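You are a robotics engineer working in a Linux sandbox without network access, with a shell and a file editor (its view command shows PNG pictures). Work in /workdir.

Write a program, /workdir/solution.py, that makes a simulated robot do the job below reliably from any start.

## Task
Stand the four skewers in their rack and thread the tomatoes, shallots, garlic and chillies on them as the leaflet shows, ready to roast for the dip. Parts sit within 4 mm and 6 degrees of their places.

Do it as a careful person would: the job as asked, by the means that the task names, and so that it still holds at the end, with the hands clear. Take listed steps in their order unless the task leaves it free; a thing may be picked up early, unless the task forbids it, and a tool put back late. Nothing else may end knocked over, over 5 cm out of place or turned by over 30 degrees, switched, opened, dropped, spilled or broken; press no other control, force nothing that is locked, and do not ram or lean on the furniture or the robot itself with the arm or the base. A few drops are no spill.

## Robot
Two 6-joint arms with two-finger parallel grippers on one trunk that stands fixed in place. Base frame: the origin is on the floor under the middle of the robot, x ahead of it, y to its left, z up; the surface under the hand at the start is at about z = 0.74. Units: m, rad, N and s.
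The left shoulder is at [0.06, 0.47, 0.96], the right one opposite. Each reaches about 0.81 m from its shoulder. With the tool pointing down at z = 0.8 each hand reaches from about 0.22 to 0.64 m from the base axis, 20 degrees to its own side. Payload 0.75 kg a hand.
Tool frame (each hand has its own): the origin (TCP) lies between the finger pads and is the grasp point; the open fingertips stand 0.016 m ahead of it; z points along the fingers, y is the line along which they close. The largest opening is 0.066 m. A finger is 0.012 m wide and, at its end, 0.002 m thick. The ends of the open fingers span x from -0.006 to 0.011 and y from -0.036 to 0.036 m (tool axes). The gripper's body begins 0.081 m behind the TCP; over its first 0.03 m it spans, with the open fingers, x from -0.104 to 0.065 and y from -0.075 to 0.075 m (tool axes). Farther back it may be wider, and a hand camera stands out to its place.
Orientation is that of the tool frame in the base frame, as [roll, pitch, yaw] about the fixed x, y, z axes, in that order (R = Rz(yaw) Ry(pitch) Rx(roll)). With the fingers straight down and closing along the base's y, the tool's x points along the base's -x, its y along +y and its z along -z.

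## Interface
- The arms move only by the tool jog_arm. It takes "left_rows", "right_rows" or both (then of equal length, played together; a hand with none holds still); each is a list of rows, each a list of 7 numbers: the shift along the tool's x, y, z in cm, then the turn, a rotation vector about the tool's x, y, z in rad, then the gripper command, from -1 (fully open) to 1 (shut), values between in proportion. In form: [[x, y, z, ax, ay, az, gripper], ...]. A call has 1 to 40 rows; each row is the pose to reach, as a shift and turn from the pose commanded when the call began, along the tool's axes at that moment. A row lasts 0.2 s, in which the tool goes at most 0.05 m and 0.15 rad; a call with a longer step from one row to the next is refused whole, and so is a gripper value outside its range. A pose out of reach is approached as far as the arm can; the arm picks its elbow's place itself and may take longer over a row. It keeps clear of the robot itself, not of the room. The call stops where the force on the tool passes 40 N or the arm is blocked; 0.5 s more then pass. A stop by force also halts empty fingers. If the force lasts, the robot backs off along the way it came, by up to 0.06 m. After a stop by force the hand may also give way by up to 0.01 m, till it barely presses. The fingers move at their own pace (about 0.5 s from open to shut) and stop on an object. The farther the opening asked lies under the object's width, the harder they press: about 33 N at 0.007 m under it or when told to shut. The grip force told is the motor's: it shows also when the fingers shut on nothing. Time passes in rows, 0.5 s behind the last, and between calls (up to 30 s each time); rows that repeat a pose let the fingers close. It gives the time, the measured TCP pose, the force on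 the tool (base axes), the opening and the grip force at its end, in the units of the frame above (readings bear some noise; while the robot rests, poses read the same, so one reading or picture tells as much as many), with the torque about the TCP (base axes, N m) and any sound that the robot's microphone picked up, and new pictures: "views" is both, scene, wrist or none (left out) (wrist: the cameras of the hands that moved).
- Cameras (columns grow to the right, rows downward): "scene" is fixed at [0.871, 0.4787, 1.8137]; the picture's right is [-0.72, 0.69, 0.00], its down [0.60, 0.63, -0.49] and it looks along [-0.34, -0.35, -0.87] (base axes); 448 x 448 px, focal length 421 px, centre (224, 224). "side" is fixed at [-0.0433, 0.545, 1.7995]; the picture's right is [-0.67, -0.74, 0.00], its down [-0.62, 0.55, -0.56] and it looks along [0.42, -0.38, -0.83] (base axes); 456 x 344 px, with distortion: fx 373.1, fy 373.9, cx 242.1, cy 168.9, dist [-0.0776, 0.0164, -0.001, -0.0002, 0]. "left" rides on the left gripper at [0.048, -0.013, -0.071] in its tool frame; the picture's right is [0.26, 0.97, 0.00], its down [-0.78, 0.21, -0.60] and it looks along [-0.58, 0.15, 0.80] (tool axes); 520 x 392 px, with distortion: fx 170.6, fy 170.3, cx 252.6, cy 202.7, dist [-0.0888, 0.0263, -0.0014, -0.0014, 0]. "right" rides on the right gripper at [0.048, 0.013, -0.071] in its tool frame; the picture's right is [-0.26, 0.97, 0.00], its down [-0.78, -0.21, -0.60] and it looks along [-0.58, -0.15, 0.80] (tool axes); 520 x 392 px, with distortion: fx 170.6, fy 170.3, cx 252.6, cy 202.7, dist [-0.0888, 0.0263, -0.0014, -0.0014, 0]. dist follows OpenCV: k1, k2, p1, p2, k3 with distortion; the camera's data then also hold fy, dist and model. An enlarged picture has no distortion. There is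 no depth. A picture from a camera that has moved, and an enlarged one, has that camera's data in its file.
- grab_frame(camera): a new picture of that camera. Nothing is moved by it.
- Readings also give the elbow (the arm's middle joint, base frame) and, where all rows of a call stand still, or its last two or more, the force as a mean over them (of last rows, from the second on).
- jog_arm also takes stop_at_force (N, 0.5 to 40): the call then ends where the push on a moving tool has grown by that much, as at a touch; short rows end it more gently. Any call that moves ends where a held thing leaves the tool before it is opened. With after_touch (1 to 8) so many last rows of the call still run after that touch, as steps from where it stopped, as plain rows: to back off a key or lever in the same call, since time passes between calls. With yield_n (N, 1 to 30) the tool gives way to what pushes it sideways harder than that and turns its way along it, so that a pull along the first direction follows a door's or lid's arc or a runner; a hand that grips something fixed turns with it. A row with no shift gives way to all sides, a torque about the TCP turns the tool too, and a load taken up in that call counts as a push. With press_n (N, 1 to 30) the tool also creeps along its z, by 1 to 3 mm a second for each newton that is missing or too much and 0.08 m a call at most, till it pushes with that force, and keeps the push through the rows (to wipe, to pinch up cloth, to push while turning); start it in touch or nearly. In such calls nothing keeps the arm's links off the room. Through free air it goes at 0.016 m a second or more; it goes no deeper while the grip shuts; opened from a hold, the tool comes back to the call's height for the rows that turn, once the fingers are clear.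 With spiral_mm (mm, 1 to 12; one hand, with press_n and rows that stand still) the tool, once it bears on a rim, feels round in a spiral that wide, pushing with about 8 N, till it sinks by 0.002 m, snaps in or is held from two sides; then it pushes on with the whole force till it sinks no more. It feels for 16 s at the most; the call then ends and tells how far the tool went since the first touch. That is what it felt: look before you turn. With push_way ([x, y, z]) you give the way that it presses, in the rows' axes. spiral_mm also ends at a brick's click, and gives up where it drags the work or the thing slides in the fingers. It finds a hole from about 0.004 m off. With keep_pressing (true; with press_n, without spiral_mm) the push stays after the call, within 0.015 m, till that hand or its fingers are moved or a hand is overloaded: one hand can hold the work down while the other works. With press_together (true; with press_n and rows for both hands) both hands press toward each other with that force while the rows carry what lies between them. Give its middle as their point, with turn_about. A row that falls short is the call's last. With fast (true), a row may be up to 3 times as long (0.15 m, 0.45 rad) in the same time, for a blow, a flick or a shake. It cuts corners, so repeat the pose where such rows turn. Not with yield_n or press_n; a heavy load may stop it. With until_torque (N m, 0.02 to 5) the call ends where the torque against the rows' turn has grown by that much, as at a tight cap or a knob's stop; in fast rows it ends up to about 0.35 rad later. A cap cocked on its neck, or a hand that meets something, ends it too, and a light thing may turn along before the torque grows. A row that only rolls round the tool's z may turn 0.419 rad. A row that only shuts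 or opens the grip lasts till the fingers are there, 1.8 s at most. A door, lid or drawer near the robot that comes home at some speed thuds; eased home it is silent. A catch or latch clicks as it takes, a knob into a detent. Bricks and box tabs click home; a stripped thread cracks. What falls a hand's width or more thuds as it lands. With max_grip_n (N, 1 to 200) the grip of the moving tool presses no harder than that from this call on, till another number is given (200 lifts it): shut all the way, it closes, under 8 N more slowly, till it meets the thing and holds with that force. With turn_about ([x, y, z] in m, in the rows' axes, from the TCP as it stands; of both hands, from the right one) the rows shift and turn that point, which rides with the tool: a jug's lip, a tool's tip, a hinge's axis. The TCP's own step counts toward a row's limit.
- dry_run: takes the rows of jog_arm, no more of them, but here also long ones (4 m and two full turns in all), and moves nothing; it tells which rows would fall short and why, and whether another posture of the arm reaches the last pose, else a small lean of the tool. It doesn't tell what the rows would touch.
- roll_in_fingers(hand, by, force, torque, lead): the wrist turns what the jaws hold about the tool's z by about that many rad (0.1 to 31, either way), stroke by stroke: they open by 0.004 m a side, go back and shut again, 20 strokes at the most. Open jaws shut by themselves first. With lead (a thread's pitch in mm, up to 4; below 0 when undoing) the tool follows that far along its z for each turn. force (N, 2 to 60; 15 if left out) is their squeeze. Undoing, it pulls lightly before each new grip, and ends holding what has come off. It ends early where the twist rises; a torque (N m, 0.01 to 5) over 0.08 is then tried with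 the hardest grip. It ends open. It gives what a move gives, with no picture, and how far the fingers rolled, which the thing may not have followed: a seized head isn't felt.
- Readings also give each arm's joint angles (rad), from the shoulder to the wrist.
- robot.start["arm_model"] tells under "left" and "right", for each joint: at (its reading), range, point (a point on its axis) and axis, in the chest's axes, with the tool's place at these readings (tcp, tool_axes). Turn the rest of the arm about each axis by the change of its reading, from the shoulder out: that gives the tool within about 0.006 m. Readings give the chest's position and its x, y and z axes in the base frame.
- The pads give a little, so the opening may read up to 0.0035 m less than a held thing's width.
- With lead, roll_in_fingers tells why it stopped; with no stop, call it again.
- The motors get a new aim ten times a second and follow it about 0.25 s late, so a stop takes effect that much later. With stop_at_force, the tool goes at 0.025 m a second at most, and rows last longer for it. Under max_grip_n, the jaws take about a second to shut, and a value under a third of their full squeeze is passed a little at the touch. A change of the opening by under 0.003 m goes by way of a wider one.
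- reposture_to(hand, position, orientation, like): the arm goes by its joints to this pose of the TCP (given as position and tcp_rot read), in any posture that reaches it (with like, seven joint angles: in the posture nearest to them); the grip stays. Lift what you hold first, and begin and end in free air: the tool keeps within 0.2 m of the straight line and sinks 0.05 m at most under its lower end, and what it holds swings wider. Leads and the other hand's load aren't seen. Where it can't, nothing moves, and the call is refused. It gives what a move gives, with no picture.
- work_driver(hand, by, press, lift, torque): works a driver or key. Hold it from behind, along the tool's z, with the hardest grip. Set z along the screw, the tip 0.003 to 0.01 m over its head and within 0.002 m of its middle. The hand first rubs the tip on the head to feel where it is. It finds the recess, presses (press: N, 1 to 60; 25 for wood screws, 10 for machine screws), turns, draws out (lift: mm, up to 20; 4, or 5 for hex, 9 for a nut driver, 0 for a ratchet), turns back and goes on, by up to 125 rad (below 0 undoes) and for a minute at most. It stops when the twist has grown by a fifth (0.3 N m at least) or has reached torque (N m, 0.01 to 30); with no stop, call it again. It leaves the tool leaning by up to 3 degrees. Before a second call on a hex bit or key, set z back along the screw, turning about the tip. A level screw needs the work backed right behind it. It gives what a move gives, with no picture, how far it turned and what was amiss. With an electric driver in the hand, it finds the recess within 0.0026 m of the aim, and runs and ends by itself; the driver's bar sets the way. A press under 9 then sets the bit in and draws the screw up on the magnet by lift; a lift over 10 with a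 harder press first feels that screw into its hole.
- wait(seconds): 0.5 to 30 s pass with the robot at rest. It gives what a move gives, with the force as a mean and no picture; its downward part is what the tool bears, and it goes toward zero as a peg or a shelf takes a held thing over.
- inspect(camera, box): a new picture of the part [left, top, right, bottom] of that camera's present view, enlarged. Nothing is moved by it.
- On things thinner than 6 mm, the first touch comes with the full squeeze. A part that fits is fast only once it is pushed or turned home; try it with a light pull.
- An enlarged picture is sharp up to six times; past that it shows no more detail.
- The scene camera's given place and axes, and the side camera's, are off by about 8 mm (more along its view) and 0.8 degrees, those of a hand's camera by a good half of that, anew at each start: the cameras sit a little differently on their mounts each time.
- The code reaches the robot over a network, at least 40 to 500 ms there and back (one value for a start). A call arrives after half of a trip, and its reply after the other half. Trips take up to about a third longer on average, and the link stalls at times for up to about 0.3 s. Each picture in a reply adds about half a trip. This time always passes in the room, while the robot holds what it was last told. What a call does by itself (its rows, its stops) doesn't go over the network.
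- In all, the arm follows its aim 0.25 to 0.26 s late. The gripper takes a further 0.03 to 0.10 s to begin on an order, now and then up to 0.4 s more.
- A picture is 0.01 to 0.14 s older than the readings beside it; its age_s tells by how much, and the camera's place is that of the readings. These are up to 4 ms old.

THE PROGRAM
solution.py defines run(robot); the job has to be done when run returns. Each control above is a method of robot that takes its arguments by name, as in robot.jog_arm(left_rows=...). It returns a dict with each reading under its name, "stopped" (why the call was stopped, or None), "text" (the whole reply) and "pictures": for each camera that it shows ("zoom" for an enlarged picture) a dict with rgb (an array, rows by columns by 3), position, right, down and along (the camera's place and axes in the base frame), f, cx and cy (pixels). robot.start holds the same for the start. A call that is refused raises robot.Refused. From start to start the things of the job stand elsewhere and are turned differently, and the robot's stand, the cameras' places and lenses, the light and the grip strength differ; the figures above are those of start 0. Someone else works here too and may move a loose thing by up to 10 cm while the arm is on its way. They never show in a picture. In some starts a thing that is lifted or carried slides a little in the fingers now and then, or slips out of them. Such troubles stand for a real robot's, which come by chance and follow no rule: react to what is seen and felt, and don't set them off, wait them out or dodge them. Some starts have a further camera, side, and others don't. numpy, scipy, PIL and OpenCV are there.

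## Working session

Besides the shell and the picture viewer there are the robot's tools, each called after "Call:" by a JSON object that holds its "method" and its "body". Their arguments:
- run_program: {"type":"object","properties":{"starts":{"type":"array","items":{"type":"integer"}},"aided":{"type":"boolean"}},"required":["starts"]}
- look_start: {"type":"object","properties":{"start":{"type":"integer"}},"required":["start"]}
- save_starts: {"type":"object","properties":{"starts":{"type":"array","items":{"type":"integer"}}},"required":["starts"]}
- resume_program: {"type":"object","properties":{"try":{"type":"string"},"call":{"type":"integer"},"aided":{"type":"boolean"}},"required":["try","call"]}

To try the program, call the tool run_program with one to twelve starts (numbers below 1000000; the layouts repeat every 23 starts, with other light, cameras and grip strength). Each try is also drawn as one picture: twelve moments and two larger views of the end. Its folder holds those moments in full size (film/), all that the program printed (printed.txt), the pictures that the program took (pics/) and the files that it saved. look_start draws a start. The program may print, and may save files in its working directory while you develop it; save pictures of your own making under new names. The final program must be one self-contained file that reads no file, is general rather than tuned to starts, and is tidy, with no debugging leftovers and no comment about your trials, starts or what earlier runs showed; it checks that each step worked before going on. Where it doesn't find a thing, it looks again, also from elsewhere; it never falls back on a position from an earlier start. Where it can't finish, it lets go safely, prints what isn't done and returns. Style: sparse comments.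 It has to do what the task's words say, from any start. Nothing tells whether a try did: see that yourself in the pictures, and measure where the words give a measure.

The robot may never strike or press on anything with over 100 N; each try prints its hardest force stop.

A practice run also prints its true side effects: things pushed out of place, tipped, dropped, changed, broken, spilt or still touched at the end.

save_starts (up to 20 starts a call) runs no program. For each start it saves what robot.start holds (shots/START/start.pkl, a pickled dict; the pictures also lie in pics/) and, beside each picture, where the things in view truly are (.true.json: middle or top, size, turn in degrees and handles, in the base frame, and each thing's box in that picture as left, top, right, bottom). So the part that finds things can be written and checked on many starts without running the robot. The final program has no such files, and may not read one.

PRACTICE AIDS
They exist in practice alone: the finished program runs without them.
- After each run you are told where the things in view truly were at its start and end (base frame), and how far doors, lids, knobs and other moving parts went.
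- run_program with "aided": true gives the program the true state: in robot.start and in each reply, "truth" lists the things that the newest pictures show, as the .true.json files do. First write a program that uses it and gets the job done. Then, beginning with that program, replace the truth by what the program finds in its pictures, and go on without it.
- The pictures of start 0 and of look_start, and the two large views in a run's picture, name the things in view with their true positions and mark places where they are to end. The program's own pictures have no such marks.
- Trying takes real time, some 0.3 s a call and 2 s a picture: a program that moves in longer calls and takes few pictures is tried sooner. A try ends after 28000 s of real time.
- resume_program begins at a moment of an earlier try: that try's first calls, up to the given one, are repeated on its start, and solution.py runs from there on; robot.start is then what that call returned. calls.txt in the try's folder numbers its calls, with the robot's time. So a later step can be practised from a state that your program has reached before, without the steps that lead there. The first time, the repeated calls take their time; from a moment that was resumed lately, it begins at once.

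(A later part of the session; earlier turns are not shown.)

```bash
cd /workdir && cat runs/013_start0/log.txt | cut -c1-150
```

```text
60 survey [4, 4, 4, 4] [2, 2]
60   drag cost 6.5
60 rack [0.518 0.0683 0.742] 1.4 [0.413 0.0593 0.742] 4.7 0
63     ~rack 0.78/300 [0.0 0.2 -1.5] [0.1 0 0]
67   rack grip left [-0.102 0 0.032] 27.8
69   drawn [-3.4 -1.1 -1.0]
74     ~rack 0.87/312 [-2.6 0.8 -0.2] [0.1 -0.1 0.6]
74   rack now [0.41 0.0601 0.74] 5.2
74   drag cost 2.5
74 skewer [0.519 -0.356 0.745] right [30.0 42.0] True 1.1 96.0
77     ~spot skewer 0.76/132 [2.2 1.5 0.0] [-0.4 0.8 0]
81   shut -1.8 2.3 4.0 [-0.5 -1.4 -1.7]
83     ~load skewer 0.68/72 [-0.2 0.2 -0.2] [-0.1 0 0.1]
85     ~rack 0.00/0 [0 0 0] [0 0 0]
86     ~load skewer 0.52/71 [0 -0.5 -0.9] [0.3 -0.3 -0.2]
90   entered 0 True [0.8 -0.5 11.9]
92   stood [0.451 0.339 -0.0597]
96     ~skewer 0.86/106 [-0.3 0 0] [0 -0.1 0]
96 skewer [0.523 -0.296 0.745] right [10.0 28.0] True 0.738 156.0
98     ~spot skewer 0.82/123 [0.2 1.6 0.1] [0.1 0.6 0]
102   shut -0.227 2.6 4.0 [0.407 -0.123 -0.621]
104     ~load skewer 0.67/64 [2.4 0.3 -2.4] [-0.2 2.7 0.2]
106     ~rack 0.00/0 [0 0 0] [0 0 0]
107     ~load skewer 0.47/66 [2.0 0.2 0.2] [-0.1 0.2 0]
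115   entered 0 False [-1.6 -1.2 10.8]
117   stood [0.234 0.096 0.245]
121     ~skewer 0.96/109 [-0.2 -0.7 0.2] [-0.1 0.3 0]
121 skewer [0.527 -0.236 0.745] right [20.0 20.0] True 0.594 191.8
123     ~spot skewer 0.85/121 [-1.9 1.5 0.2] [0 0.2 0]
127   shut 0.858 2.6 4.0 [1.9 0.3 0.9]
129     ~load skewer 0.64/59 [1.1 0.2 -1.0] [-0.1 2.0 0.0]
131     ~rack 0.75/115 [-0.8 -0.4 0.5] [0 0 0]
132     ~load skewer 0.56/60 [1.0 0.1 -1.1] [-0.1 0.9 0]
135   entered 0 True [0.7 0.4 14.1]
137   stood [0.9 1.2 1.0]
141     ~skewer 0.91/110 [-0.5 0.2 0.1] [-0.1 0.2 0]
141 skewer [0.531 -0.176 0.745] right [0.0 20.0] True 0.594 222.0
143     ~spot skewer 0.82/121 [-3.1 1.1 0.1] [0.2 0.1 0]
147   shut -0.639 2.6 4.0 [-0.1 -0.1 -1.1]
149     ~load skewer 0.62/61 [2.4 -0.2 -1.5] [0.3 3.1 -0.1]
151     ~rack 0.82/184 [0.2 0.1 0.1] [0 0 0]
152     ~load skewer 0.58/56 [-2.5 0.4 0.3] [-0.1 -4.7 0.1]
155   entered 0 True [-0.7 -0.8 11.7]
157   stood [-0.782 0.0804 -0.204]
161     ~skewer 0.92/110 [-0.4 -0.5 -0.2] [0.1 0.1 0]
161 tomato [0.583 0.329 0.762] left [0.0 28.0] True 0.767 126.0
164     ~spot tomato 0.90/80 [0.1 0.7 -0.1] [-0.2 -0.3 0]
169   shut -1.4 36.2 40.0 [0.3 -2.3 -1.0]
171     ~load tomato 0.55/62 [0.5 0.7 0.4] [-0.4 0.1 0]
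171 no hold?
173     ~rack 0.61/264 [0.3 0.6 1.2] [0 -0.1 -0.2]
174     ~load tomato 0.64/61 [0.6 0.5 0.2] [-0.3 -0.1 0]
175     ~skewer 0.89/106 [-0.1 0.5 0.1] [-0.7 0.1 0]
180   entered 0.0983 True [-1.3 -1.9 -2.4]
181     ~load tomato 0.60/62 [-0.3 0.3 0.4] [-0.7 0.4 0.1]
183   down 1.3 [-0.347 0.145 0.471] [-0.216 0.225 0.249]
187     ~on tomato 0.98/80 [-0.3 -1.1 2.3] [0 -0.1 0]
187 tomato [0.472 0.278 0.762] left [70.0 28.0] True 0.87 293.5
189     ~spot tomato 1.00/80 [-0.1 0.3 -0.3] [0.1 -0.1 0]
193   shut -1.6 36.5 39.8 [0.7 -0.9 -1.9]
195     ~load tomato 0.63/61 [0.8 0.2 0.2] [-0.2 0.7 0.1]
197     ~rack 0.72/228 [1.1 -1.0 0.4] [0 0 0]
198     ~load tomato 0.56/61 [0.2 0 0.3] [0.3 0.6 -0.3]
199     ~skewer 0.93/107 [-0.3 0.4 -0.1] [0.3 0 0]
203   entered 0.0743 True [-2.0 0.4 -5.8]
204     ~load tomato 0.59/61 [0 0 0] [0 0.2 0]
206   down 0.573 [0.446 -0.802 0.154] [-0.11 -0.0837 0.102]
210     ~on tomato 0.96/80 [-0.1 0.5 2.2] [-0.3 0 0]
210 tomato [0.615 0.573 0.756] left [290.0 42.0] True 1.1 330.2
212     ~spot tomato 0.64/80 [0.5 -0.1 0.8] [-0.1 0.4 0]
216   shut -0.442 36.5 39.8 [0.67 -0.144 -0.743]
218     ~load tomato 0.48/61 [-1.3 -0.4 0.4] [0.0 5.9 0.0]
218 no hold?
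220     ~rack 0.74/93 [-1.3 -1.4 0.3] [0 0 0.1]
221     ~load tomato 0.44/63 [0.4 0.4 -0.1] [0.4 0.9 -0.4]
222     ~skewer 0.98/99 [1.2 0.5 0.1] [0 -0.3 0]
224   entered 0.133 True [1.2 -0.9 0.3]
225     ~load tomato 0.52/61 [-1.4 -0.5 0.4] [0.0 6.0 -0.1]
228   down 0 [-0.0994 -0.164 0.49] [-0.0739 -0.08 0.046]
232     ~on tomato 0.90/59 [0.1 1.5 1.5] [-0.6 -0.3 0]
232 tomato [0.355 0.546 0.756] left [230.0 42.0] True 1.2 365.1
234     ~spot tomato 0.59/80 [0.7 0.3 0.3] [0.1 -0.1 0]
236     ~spot tomato 0.60/80 [-1.7 -2.5 -2.9] [0.1 -0.1 0]
236 tomato [0.356 0.547 0.756] left [230.0 42.0] True 1.2 371.6
238     ~spot tomato 0.61/80 [-0.4 -0.2 -0.1] [0 0.1 0]
242   shut -0.341 36.5 40.0 [-2.6 -2.3 -1.4]
244     ~load tomato 0.62/63 [-0.9 1.2 0.6] [0.9 5.4 -1.2]
246     ~rack 0.00/0 [0 0 0] [0 0 0]
247     ~load tomato 0.51/62 [-0.2 -0.2 0.8] [-1.3 0.8 1.5]
248     ~skewer 0.93/75 [1.0 -0.3 0.0] [0.2 -0.4 0]
251   entered 0.0323 True [-1.6 0.4 -6.2]
252     ~load tomato 0.52/64 [0.2 0.9 0.3] [-0.9 1.2 0.8]
255   down 0 [0.9 -0.3 1.1] [-0.212 -0.246 0.23]
259     ~on tomato 0.96/28 [0.4 0.7 -0.2] [-0.7 -0.2 0]
259 shallot [0.461 0.433 0.759] left [340.0 0.0] True 0.472 403.4
261     ~spot shallot 0.90/80 [-0.1 0.3 0] [0.0 -0.1 -9.6]
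265   shut 0.447 27.0 28.3 [0.267 -0.492 -0.855]
267     ~load shallot 0.65/59 [0.1 0.1 -0.2] [-0.1 -0.3 0]
269     ~rack 0.81/124 [0.8 1.9 0.2] [0 0 0.2]
270     ~load shallot 0.75/59 [0 0 -0.1] [-0.5 -0.7 0]
271     ~skewer 1.00/8 [-0.1 0 0] [0.1 -0.2 0]
274   entered 0 True [-0.1 1.3 -1.6]
275     ~load shallot 0.81/59 [-0.1 0 0.1] [0 -0.1 0]
277   down 0 [-0.238 -0.162 0.58] [-0.0923 0.226 0.0945]
281     ~on shallot 0.94/80 [0.0 0.8 2.1] [-0.5 0.2 0]
281 shallot [0.308 0.185 0.753] left [160.0 10.0] True 0.516 436.1
283     ~spot shallot 0.85/80 [0.2 -0.9 0.5] [-0.1 0.2 -14.1]
283 shallot [0.308 0.184 0.753] left [160.0 10.0] True 0.516 441.3
285     ~spot shallot 0.88/80 [-0.1 -0.1 -0.2] [0 -0.2 0.7]
289   shut 0.417 27.0 28.3 [0.038 -0.276 -0.0836]
291     ~load shallot 0.73/59 [0.3 0.1 -0.2] [0 -0.3 -0.2]
293     ~rack 0.89/121 [0.7 -0.2 0.4] [0 0 -0.1]
294     ~load shallot 0.84/59 [0.2 0 -0.1] [-0.1 0.1 0.2]
295     ~skewer 0.96/28 [-0.9 0.3 0] [0 -0.4 0]
299   entered 0 True [0.9 0.3 -1.9]
300     ~load shallot 0.84/59 [0.1 0 -0.1] [0.1 -0.1 0]
303   down 0 [0.429 -0.474 0.464] [-0.214 -0.119 0.0625]
307     ~on shallot 0.96/80 [0.0 0.6 1.7] [-0.3 0.3 -0.4]
307 shallot [0.337 0.128 0.753] left [230.0 20.0] True 0.926 473.7
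309     ~spot shallot 0.69/80 [0.5 -0.8 0] [-0.3 0.1 -14.4]
309 shallot [0.337 0.127 0.753] left [250.0 28.0] True 1.1 480.0
311     ~spot shallot 0.59/80 [0 -0.5 -0.5] [0.6 0.6 153.3]
313     ~spot shallot 0.59/80 [-0.1 0.2 -3.0] [0.8 0.6 152.6]
313 shallot [0.337 0.126 0.756] left [250.0 28.0] True 1.2 482.4
315     ~spot shallot 0.70/80 [-0.1 -0.4 -3.2] [-0.1 0.0 -8.4]
319   shut -0.237 29.0 30.4 [1.4 0.1 -0.7]
321     ~load shallot 0.62/61 [0.1 0.1 0.1] [1.1 -1.2 -0.5]
323     ~rack 0.80/122 [-0.9 0.4 0.3] [0 0 -0.1]
324     ~load shallot 0.55/62 [-0.4 0.4 0.5] [-0.3 -0.8 0]
325     ~skewer 0.70/47 [-0.1 -0.6 0] [0.3 0.2 0]
333   entered 0 False [-1.0 -1.6 -3.2]
334     ~load shallot 0.61/61 [-0.2 0.2 0.2] [0.0 -1.0 0.0]
336   down 0 [-0.196 -0.546 0.359] [0.00041 0.0728 -0.066]
340     ~on shallot 0.95/80 [-1.2 0.9 1.5] [-0.4 -0.9 5.9]
340 shallot [0.32 0.465 0.758] left [20.0 20.0] True 1.7 519.0
342     ~spot shallot 0.99/80 [-0.1 0.8 -0.5] [0.0 0.0 -12.1]
342 shallot [0.32 0.465 0.758] left [210.0 28.0] True 1.9 524.8
345     ~spot shallot 0.67/80 [0.8 -0.4 0.7] [-0.2 0.0 4.1]
349   shut -0.174 27.5 28.6 [0.548 -0.126 -0.869]
351     ~load shallot 0.68/61 [-1.3 0.2 1.9] [0.9 -1.4 -0.3]
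353     ~rack 0.85/34 [0.8 -0.9 0.1] [0 0 0.1]
354     ~load shallot 0.54/63 [0 0.2 0] [-0.2 -0.5 0.1]
355     ~skewer 0.98/47 [0.5 0.1 -0.1] [0 0.1 0]
358   entered 0.394 True [-0.7 1.2 -6.4]
359     ~load shallot 0.71/61 [1.7 -0.1 -1.7] [0.0 1.5 0.1]
361   down 0 [-0.0958 0.233 0.39] [-0.00918 0.124 0.00632]
365     ~on shallot 0.89/80 [-0.5 1.2 1.7] [-0.6 -0.2 -0.7]
365 garlic [0.431 0.376 0.754] left [0 0] True 0.444 561.9
367     ~spot garlic 0.99/80 [-0.9 0.5 -0.2] [-0.1 -0.4 -1.2]
371   shut 0.473 19.1 20.4 [0.7 -0.4 -1.1]
373     ~load garlic 0.98/59 [-0.3 0 0.4] [-0.2 0.7 -0.1]
375     ~rack 0.88/126 [-0.4 0.9 0.4] [0 0 0]
376     ~load garlic 0.96/59 [-0.2 0.1 0.2] [0.1 -1.9 0.3]
377     ~skewer 0.00/0 [0 0 0] [0 0 0]
380   entered 0.00993 True [-0.2 0.1 -4.1]
381     ~load garlic 0.98/59 [0.1 0 -0.1] [0.1 0.1 -0.1]
383   down 0 [-0.466 -0.955 0.966] [-0.126 0.129 -0.0621]
387     ~on garlic 0.98/80 [-0.6 0.1 1.9] [-0.2 0 -0.2]
387 garlic [0.317 -0.0444 0.748] left [0 0] True 0.494 593.0
389     ~spot garlic 0.97/80 [0.9 -0.6 1.1] [-0.3 0.1 -1.1]
394   shut -0.449 19.4 20.4 [-1.7 2.5 -3.1]
396     ~load garlic 0.90/59 [-0.2 0.1 -0.1] [0.1 0.1 0.2]
398     ~rack 0.91/128 [-0.1 -0.1 0.3] [0 -0.1 0]
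399     ~load garlic 0.94/59 [0 0 -0.1] [0.3 -0.3 -0.3]
400     ~skewer 0.00/0 [0 0 0] [0 0 0]
402   entered 0.104 True [-1.5 0.4 -1.5]
403     ~load garlic 0.98/59 [0.1 0 -0.1] [0.1 -0.1 -0.1]
405   down 0 [-0.6 -1.5 0.8] [-0.126 -0.0356 -0.177]
409     ~on garlic 0.94/80 [-0.7 -0.2 1.8] [-0.2 -0.1 -0.8]
409 garlic [0.678 0.403 0.749] left [180.0 -12.0] True 0.525 623.0
412     ~spot garlic 0.99/80 [-1.5 -0.7 0.7] [0.1 0.1 0.8]
415   shut -0.453 19.1 20.4 [-2.4 0.3 -3.3]
417     ~load garlic 0.97/57 [-0.5 0.1 -0.2] [-0.3 0.2 0.5]
419     ~rack 0.83/90 [-0.4 0.1 0.1] [0 0 0]
420     ~load garlic 1.00/55 [0.2 0 -0.4] [0 0.4 -0.4]
421     ~skewer 0.00/0 [0 0 0] [0 0 0]
424   entered 0.167 True [2.0 -0.6 -1.2]
425     ~load garlic 0.97/57 [0.1 0 -0.1] [0 0.1 -0.1]
428   down 0 [-0.237 -0.673 0.916] [-0.0944 -0.00562 -0.0688]
432     ~on garlic 0.99/80 [-0.2 -0.2 1.5] [-0.1 0 -0.3]
432 garlic [0.67 0.266 0.749] left [10.0 42.0] True 1.9 662.6
434     ~spot garlic 0.90/80 [0.4 -0.2 0.3] [0.1 0.1 -0.2]
439   shut -0.453 20.0 22.5 [0.6 0.8 -2.9]
441     ~load garlic 0.90/56 [0.7 -0.1 0.1] [0.2 1.0 0.8]
443     ~rack 1.00/10 [0.8 -1.6 0.0] [0 0 -0.2]
444     ~load garlic 0.87/56 [0.2 -0.1 -0.2] [0.5 0.7 0]
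445     ~skewer 0.97/35 [0.3 -0.3 0.1] [0.6 -0.1 0]
448   entered 0 True [1.6 -3.7 7.6]
449     ~load garlic 0.87/54 [-0.6 0.2 -0.7] [0.8 0.0 -1.3]
451   down 0 [-1.0 -0.7 -0.9] [0.286 0.0716 -0.00687]
455     ~on garlic 0.19/80 [1.7 0.8 -4.5] [-0.1 0.4 -0.9]
455 chilli [0.688 -0.455 0.748] right [180.0 20.0] True 0.594 256.9
458     ~spot chilli 0.71/80 [-1.6 -1.8 -0.2] [-0.3 -0.2 0.7]
462   shut -0.802 15.4 15.8 [0.2 -0.1 -1.7]
464     ~load chilli 0.78/60 [0.2 0.1 -0.2] [1.3 -0.7 -0.3]
466     ~rack 0.73/106 [0.4 0.6 0.2] [0 0 0.2]
467     ~load chilli 0.98/62 [0.8 0.1 2.2] [-1.3 -0.6 -1.7]
468     ~skewer 0.00/0 [0 0 0] [0 0 0]
471   entered 0 True [0.4 -1.2 -6.5]
472     ~load chilli 0.96/62 [-0.2 0 0.4] [-0.4 -0.3 -0.1]
474   down 0 [1.4 -1.2 -0.3] [-0.197 -0.12 -0.157]
478     ~on chilli 0.97/80 [-1.5 -1.3 0.9] [0.4 -0.7 -0.1]
478 chilli [0.377 -0.352 0.753] right [180.0 28.0] True 1.6 737.6
480     ~spot chilli 0.74/80 [-0.4 -0.6 0.1] [0.1 0.3 -0.1]
486   shut -0.237 15.4 15.8 [0.3 -1.1 -0.2]
488     ~load chilli 0.72/63 [1.1 0.1 0.9] [0.8 -1.2 -0.3]
490     ~rack 0.72/53 [0.1 0.5 0.2] [0 0 -0.4]
491     ~load chilli 0.99/62 [-0.2 0.2 0.3] [-0.3 -0.4 -0.2]
492     ~skewer 1.00/14 [0 0.2 0.1] [-0.4 0 0]
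496   entered 0.854 True [-0.127 -0.911 0.44]
497     ~load chilli 0.99/62 [0 0 0.1] [-0.3 0 0]
498   down 0 [0.8 -1.6 1.1] [-0.238 0.0822 -0.182]
502     ~on chilli 0.96/80 [0.1 -1.8 1.0] [0.9 -0.5 -0.3]
502 chilli [0.581 -0.229 0.753] right [190.0 10.0] True 2.3 777.5
505     ~spot chilli 0.99/80 [-3.5 -2.2 -0.2] [-0.3 0.3 -0.7]
512   shut -0.65 15.7 18.9 [1.0 0.1 -3.0]
514     ~load chilli 0.87/61 [-0.1 0.2 0.7] [-0.6 0.5 -6.9]
517     ~rack 0.74/140 [-0.7 0.3 0.5] [0 -0.1 0.4]
518     ~load chilli 0.98/60 [-0.2 0.2 0] [-0.8 -0.9 -0.6]
519     ~skewer 0.00/0 [0 0 0] [0 0 0]
522   entered 0 True [-1.1 -1.8 -2.4]
523     ~load chilli 1.00/60 [0.1 0 -0.1] [-0.2 0 -0.1]
526   down 0 [0.4 0.5 1.8] [0.316 -0.0572 0.145]
530     ~on chilli 0.98/80 [-1.0 -0.5 0.8] [0.5 -0.6 0.1]
530 chilli [0.666 -0.122 0.748] right [330.0 42.0] False 12.2 826.0
532     ~spot chilli 0.63/80 [0.3 -0.8 -0.7] [0 -0.1 0.9]
537   shut 0.364 15.4 27.4 [0.655 -0.159 -0.846]
539     ~load chilli 0.38/54 [0.4 -0.1 0.4] [-0.2 -0.9 0.4]
539 no hold?
541     ~load chilli 0.40/55 [0.5 -0.2 0.4] [-0.4 -0.4 0]
547     ~spot chilli 0.53/80 [1.3 0.1 2.0] [0.3 -0.5 -16.4]
547 chilli [0.3 -0.0626 0.746] left [0.0 28.0] True 0.891 702.8
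550     ~spot chilli 0.91/80 [-3.1 0.5 2.6] [-0.3 -0.8 -24.8]
550 chilli [0.297 -0.0621 0.749] left [0.0 28.0] True 0.891 873.0
552     ~spot chilli 0.90/80 [-0.6 0.2 0.8] [0 -0.2 0.2]
556   shut -0.562 15.4 15.8 [0.4 -1.0 -0.8]
558     ~load chilli 0.68/62 [0.1 -0.1 1.3] [-0.6 0.7 -0.4]
560     ~rack 0.79/129 [1.0 -1.9 0.2] [0 0 -0.5]
561     ~load chilli 0.53/61 [-0.4 0.1 1.1] [-0.6 0.6 -1.0]
562     ~skewer 0.00/0 [0 0 0] [0 0 0]
565   entered 0.175 True [0.2 -2.9 8.0]
566     ~load chilli 0.52/61 [-0.5 0.2 1.1] [-0.6 0.7 -0.9]
567   down 0 [-0.126 -0.228 0.0265] [-0.179 -0.0534 -0.13]
571     ~on chilli 0.09/80 [-0.2 0 0.5] [-0.1 -0.2 -2.0]
```

View /workdir/runs/013_start0/film.png

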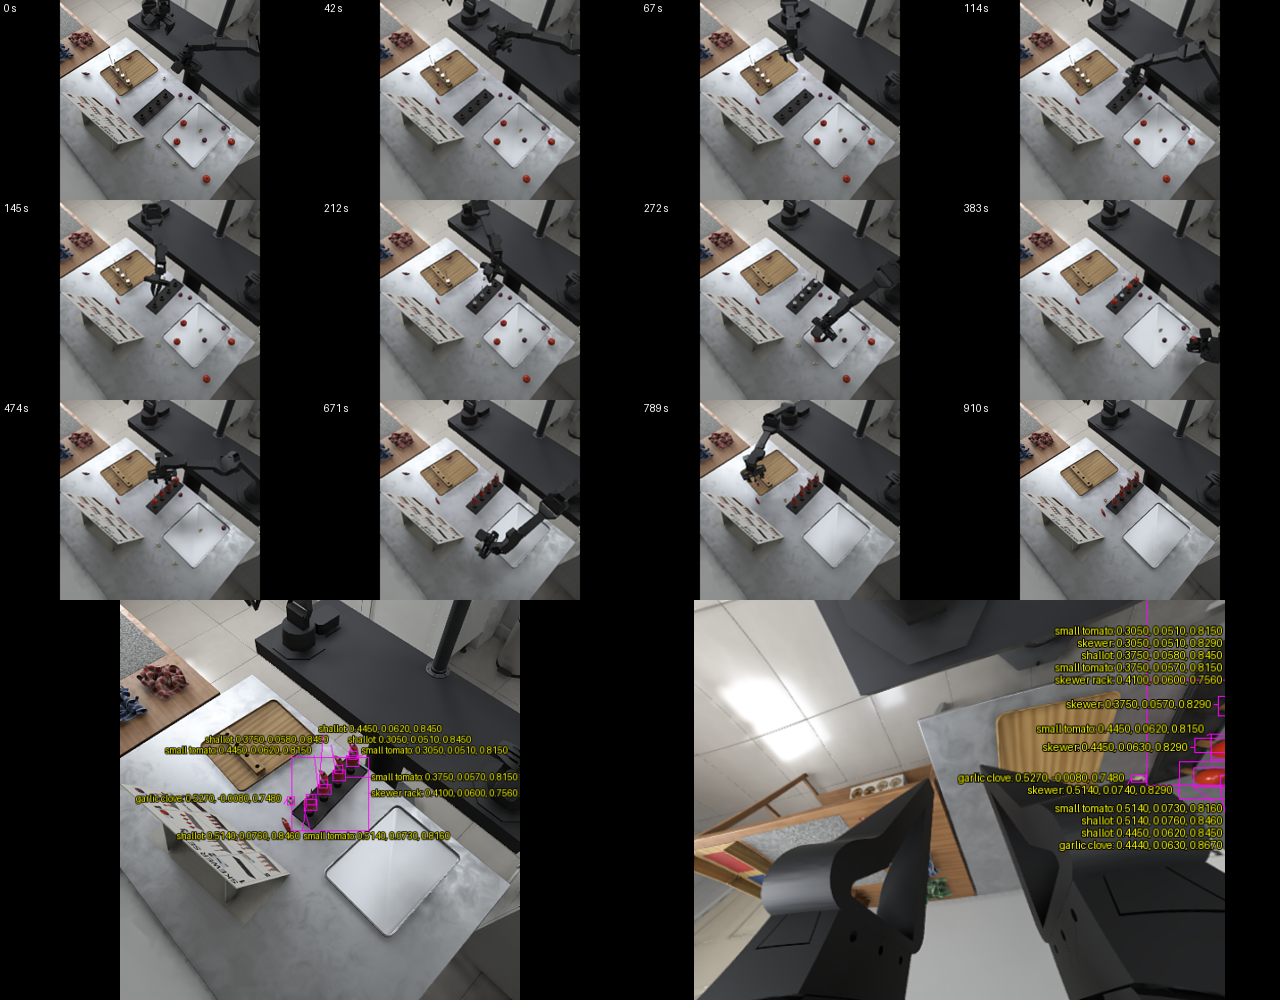

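```bash
cd /workdir && cat runs/013_start3/log.txt | cut -c1-130 | head -120
```

```text
60 survey [4, 4, 4, 4] [2, 2]
60   drag cost 6.1
60 rack [0.514 0.0287 0.742] 90.1 [0.424 0.0224 0.742] 30.8 0
62     ~rack 0.88/296 [-0.7 -0.8 -1.4] [0 0 0]
69   rack grip right [-0.103 0 0.0324] 27.7
71   drawn [-6.8 8.9 12.0]
76     ~rack 0.14/120 [1.6 7.0 0.0] [0.0 0.0 1.9]
76   rack now [0.437 0.0577 0.74] 55.9
76   drag cost 5.6
76 rack [0.437 0.0577 0.74] 55.9 [0.391 0.0166 0.74] 46.2 1
76 shallot [0.437 0.179 0.753] left [240.0 0.0] False 4.7 48.2
79     ~spot shallot 0.91/80 [-0.5 0.4 0.4] [-0.1 -0.3 3.5]
82   shut 0.36 29.3 30.2 [-0.9 -1.1 -0.5]
84     ~load shallot 0.91/61 [-0.2 0.2 -0.1] [1.2 -0.6 -0.3]
86     ~load shallot 0.58/61 [0.2 0.1 -0.3] [-0.6 -0.3 0]
92     ~spot shallot 0.69/80 [-0.6 -0.1 0] [-0.4 0 -0.3]
92   drag cost 4.1
92 rack [0.437 0.0577 0.74] 55.9 [0.391 0.0166 0.74] 46.2 0
95     ~rack 0.88/294 [-0.3 -0.8 -0.1] [-0.1 0 0.1]
101   rack grip right [-0.102 0 0.032] 27.0
103   drawn [2.7 3.3 9.6]
108     ~rack 0.95/312 [-0.2 1.7 -0.1] [0.1 0.0 1.1]
108   rack now [0.391 0.0183 0.74] 47.4
108   drag cost 0.567
108 skewer [0.513 -0.404 0.745] right [30.0 35.0] True 0.904 181.1
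110     ~spot skewer 0.82/122 [1.7 0.4 -0.5] [-0.2 1.3 0.0]
118   shut 2.7 2.7 4.0 [3.6 1.2 3.1]
120     ~load skewer 0.65/68 [-1.5 -0.6 -1.2] [0.1 -0.3 -0.1]
122     ~rack 0.00/0 [0 0 0] [0 0 0]
123     ~load skewer 0.38/68 [0.3 0.7 1.8] [-0.2 -2.1 0.1]
131   entered 0 False [5.4 6.4 24.7]
134   stood [6.4 7.9 20.9]
138     ~skewer 0.32/105 [0.1 0 0] [0 0.1 0]
138 skewer [0.517 -0.344 0.745] right [20.0 20.0] True 0.594 225.3
140     ~spot skewer 0.83/120 [0.9 0.4 -0.1] [0.1 0.6 0]
147   shut 1.1 2.7 4.0 [-1.2 1.8 0.7]
149     ~load skewer 0.61/59 [1.6 0.0 -1.1] [-0.2 2.2 0.1]
151     ~rack 0.80/129 [-0.7 -0.5 -0.2] [0 0 0.1]
152     ~load skewer 0.42/57 [-0.5 0.5 0.2] [-0.1 -2.3 0.1]
160   entered 0 True [3.1 1.4 19.1]
163   stood [1.0 1.7 4.8]
167     ~skewer 0.87/110 [0.3 1.4 0.0] [-0.1 0.2 0]
167 skewer [0.521 -0.284 0.745] right [20.0 20.0] True 0.594 265.2
169     ~spot skewer 0.81/121 [-1.0 1.9 -0.2] [0.1 0.4 0]
176   shut 0.492 2.7 4.0 [-0.5 1.7 0.5]
178     ~load skewer 0.73/57 [-1.8 -0.2 1.7] [-0.2 -0.7 0.1]
180     ~rack 0.76/242 [-0.2 0.4 0.4] [-0.1 0 0]
181     ~load skewer 0.46/57 [0 0.5 -0.8] [-0.1 -1.9 0.0]
185   entered 0 True [4.0 1.3 22.2]
188   stood [2.1 0.4 2.2]
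192     ~skewer 0.85/110 [0.3 0.4 0.2] [-0.1 -0.1 0]
192 skewer [0.525 -0.224 0.745] right [0.0 20.0] True 0.594 299.5
194     ~spot skewer 0.84/123 [-2.8 3.2 -0.2] [0.2 0.4 0]
199   shut 1.0 2.7 4.0 [0.1 1.1 0.8]
201     ~load skewer 0.57/60 [0.6 0 -0.5] [-0.2 1.5 0.1]
203     ~rack 0.73/297 [0.8 0.3 0.1] [-0.1 0 -0.1]
204     ~load skewer 0.52/57 [-1.0 0.7 0.0] [-0.2 -2.9 0.1]
212   entered 0 False [4.9 5.3 23.9]
215   stood [6.8 6.5 15.7]
219     ~skewer 0.21/97 [-0.5 0.5 -0.1] [-0.2 -0.5 0]
219 tomato [0.344 0.342 0.761] left [0.0 28.0] True 0.769 154.4
222     ~spot tomato 0.89/80 [0 0.6 -0.5] [0.1 -0.2 0]
227   shut 0.55 35.7 40.0 [0.3 -1.6 0.1]
229     ~load tomato 0.50/63 [0.2 0.8 0.3] [-0.4 0.1 -0.1]
229 no hold?
231     ~rack 0.79/258 [0.8 0.2 0] [0 0 -0.1]
232     ~load tomato 0.47/62 [0.4 0.3 0] [0.9 0.7 -0.4]
233     ~skewer 0.27/110 [0.2 0.4 0] [-0.5 -0.3 0]
237   entered 0.0379 True [0.5 -2.2 0.2]
238     ~load tomato 0.47/63 [0.3 0.6 0.1] [0.3 0.7 -0.1]
240   down 0.757 [1.2 0.3 0.3] [-0.122 -0.0695 -0.142]
244     ~on tomato 0.21/80 [1.0 1.5 -4.3] [0 0.5 0]
244 tomato [0.53 0.517 0.757] left [90.0 28.0] True 0.777 375.9
246     ~spot tomato 0.75/80 [-1.5 0.9 -0.3] [0 0.1 0]
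250   shut -0.346 36.1 40.0 [0.959 -0.74 -0.323]
252     ~load tomato 0.59/62 [0.5 0.1 -0.6] [1.7 5.6 -0.9]
254     ~rack 0.52/248 [0.4 0.2 0.6] [0 -0.1 0.1]
255     ~load tomato 0.42/62 [-0.1 0.1 0.1] [0.3 0.3 -0.3]
256     ~skewer 0.23/110 [0.4 -0.3 0.1] [0.9 0 0]
259   entered 0 True [-1.2 -1.0 -4.6]
260     ~load tomato 0.44/61 [0 0.2 0.1] [0.3 0.3 -0.2]
262   down 0 [1.1 -0.2 0.4] [-0.318 -0.252 -0.0332]
266     ~on tomato 0.25/80 [-0.2 0.1 -1.0] [-0.3 -0.3 0]
266 tomato [0.596 0.382 0.762] left [10.0 42.0] True 1.1 412.9
268     ~spot tomato 0.90/80 [0.4 1.1 -0.2] [0 -0.2 0]
273   shut -0.571 35.7 40.0 [0.2 -2.3 -1.1]
275     ~load tomato 0.49/62 [0.4 0.4 0] [0.7 -0.2 -0.5]
275 no hold?
277     ~rack 0.47/125 [0.5 -1.0 0.3] [0 0 0.4]
278     ~load tomato 0.54/60 [-0.5 -0.2 0.2] [-0.1 6.3 -0.1]
279     ~skewer 0.94/101 [0.6 -0.3 0.1] [0 -0.1 0]
283   entered 0.0439 True [0.9 0.6 -3.3]
284     ~load tomato 0.47/61 [-0.5 -0.1 0.2] [0.3 6.2 -0.2]
286   down 0 [-0.8 -1.4 0.1] [-0.296 0.0927 -0.146]
290     ~on tomato 0.87/66 [-0.6 -0.2 0] [-0.2 -0.9 0]
290 tomato [0.558 0.258 0.762] left [0 0] True 1.2 448.9
292     ~spot tomato 0.10/80 [-0.9 -0.7 -0.4] [3.0 0.6 0.0]
Traceback (most recent call last):
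  File "solution.py", line 1638, in run
    try: _run(rec)
         ~~~~^^^^^
  File "solution.py", line 1594, in run
    Job(robot).run()
    ~~~~~~~~~~~~~~^^
  File "solution.py", line 1589, in run
    self.bring(thing, lambda: self.skewer_goal(kind, socket), lambda arm: self.thread(arm, socket))
    ~~~~~~~~~~^^^^^^^^^^^^^^^^^^^^^^^^^^^^^^^^^^^^^^^^^^^^^^^^^^^^^^^^^^^^^^^^^^^^^^^^^^^^^^^^^^^^^
  File "solution.py", line 1540, in bring
    if not self.take(arm, thing, index, opening):
           ~~~~~~~~~^^^^^^^^^^^^^^^^^^^^^^^^^^^^
  File "solution.py", line 1409, in take
    self.find_again(arm, thing)
    ~~~~~~~~~~~~~~~^^^^^^^^^^^^
  File "solution.py", line 1384, in find_again
    raise Trouble('lost a ' + thing.kind.name)
<run_path>.Trouble: lost a tomato
```

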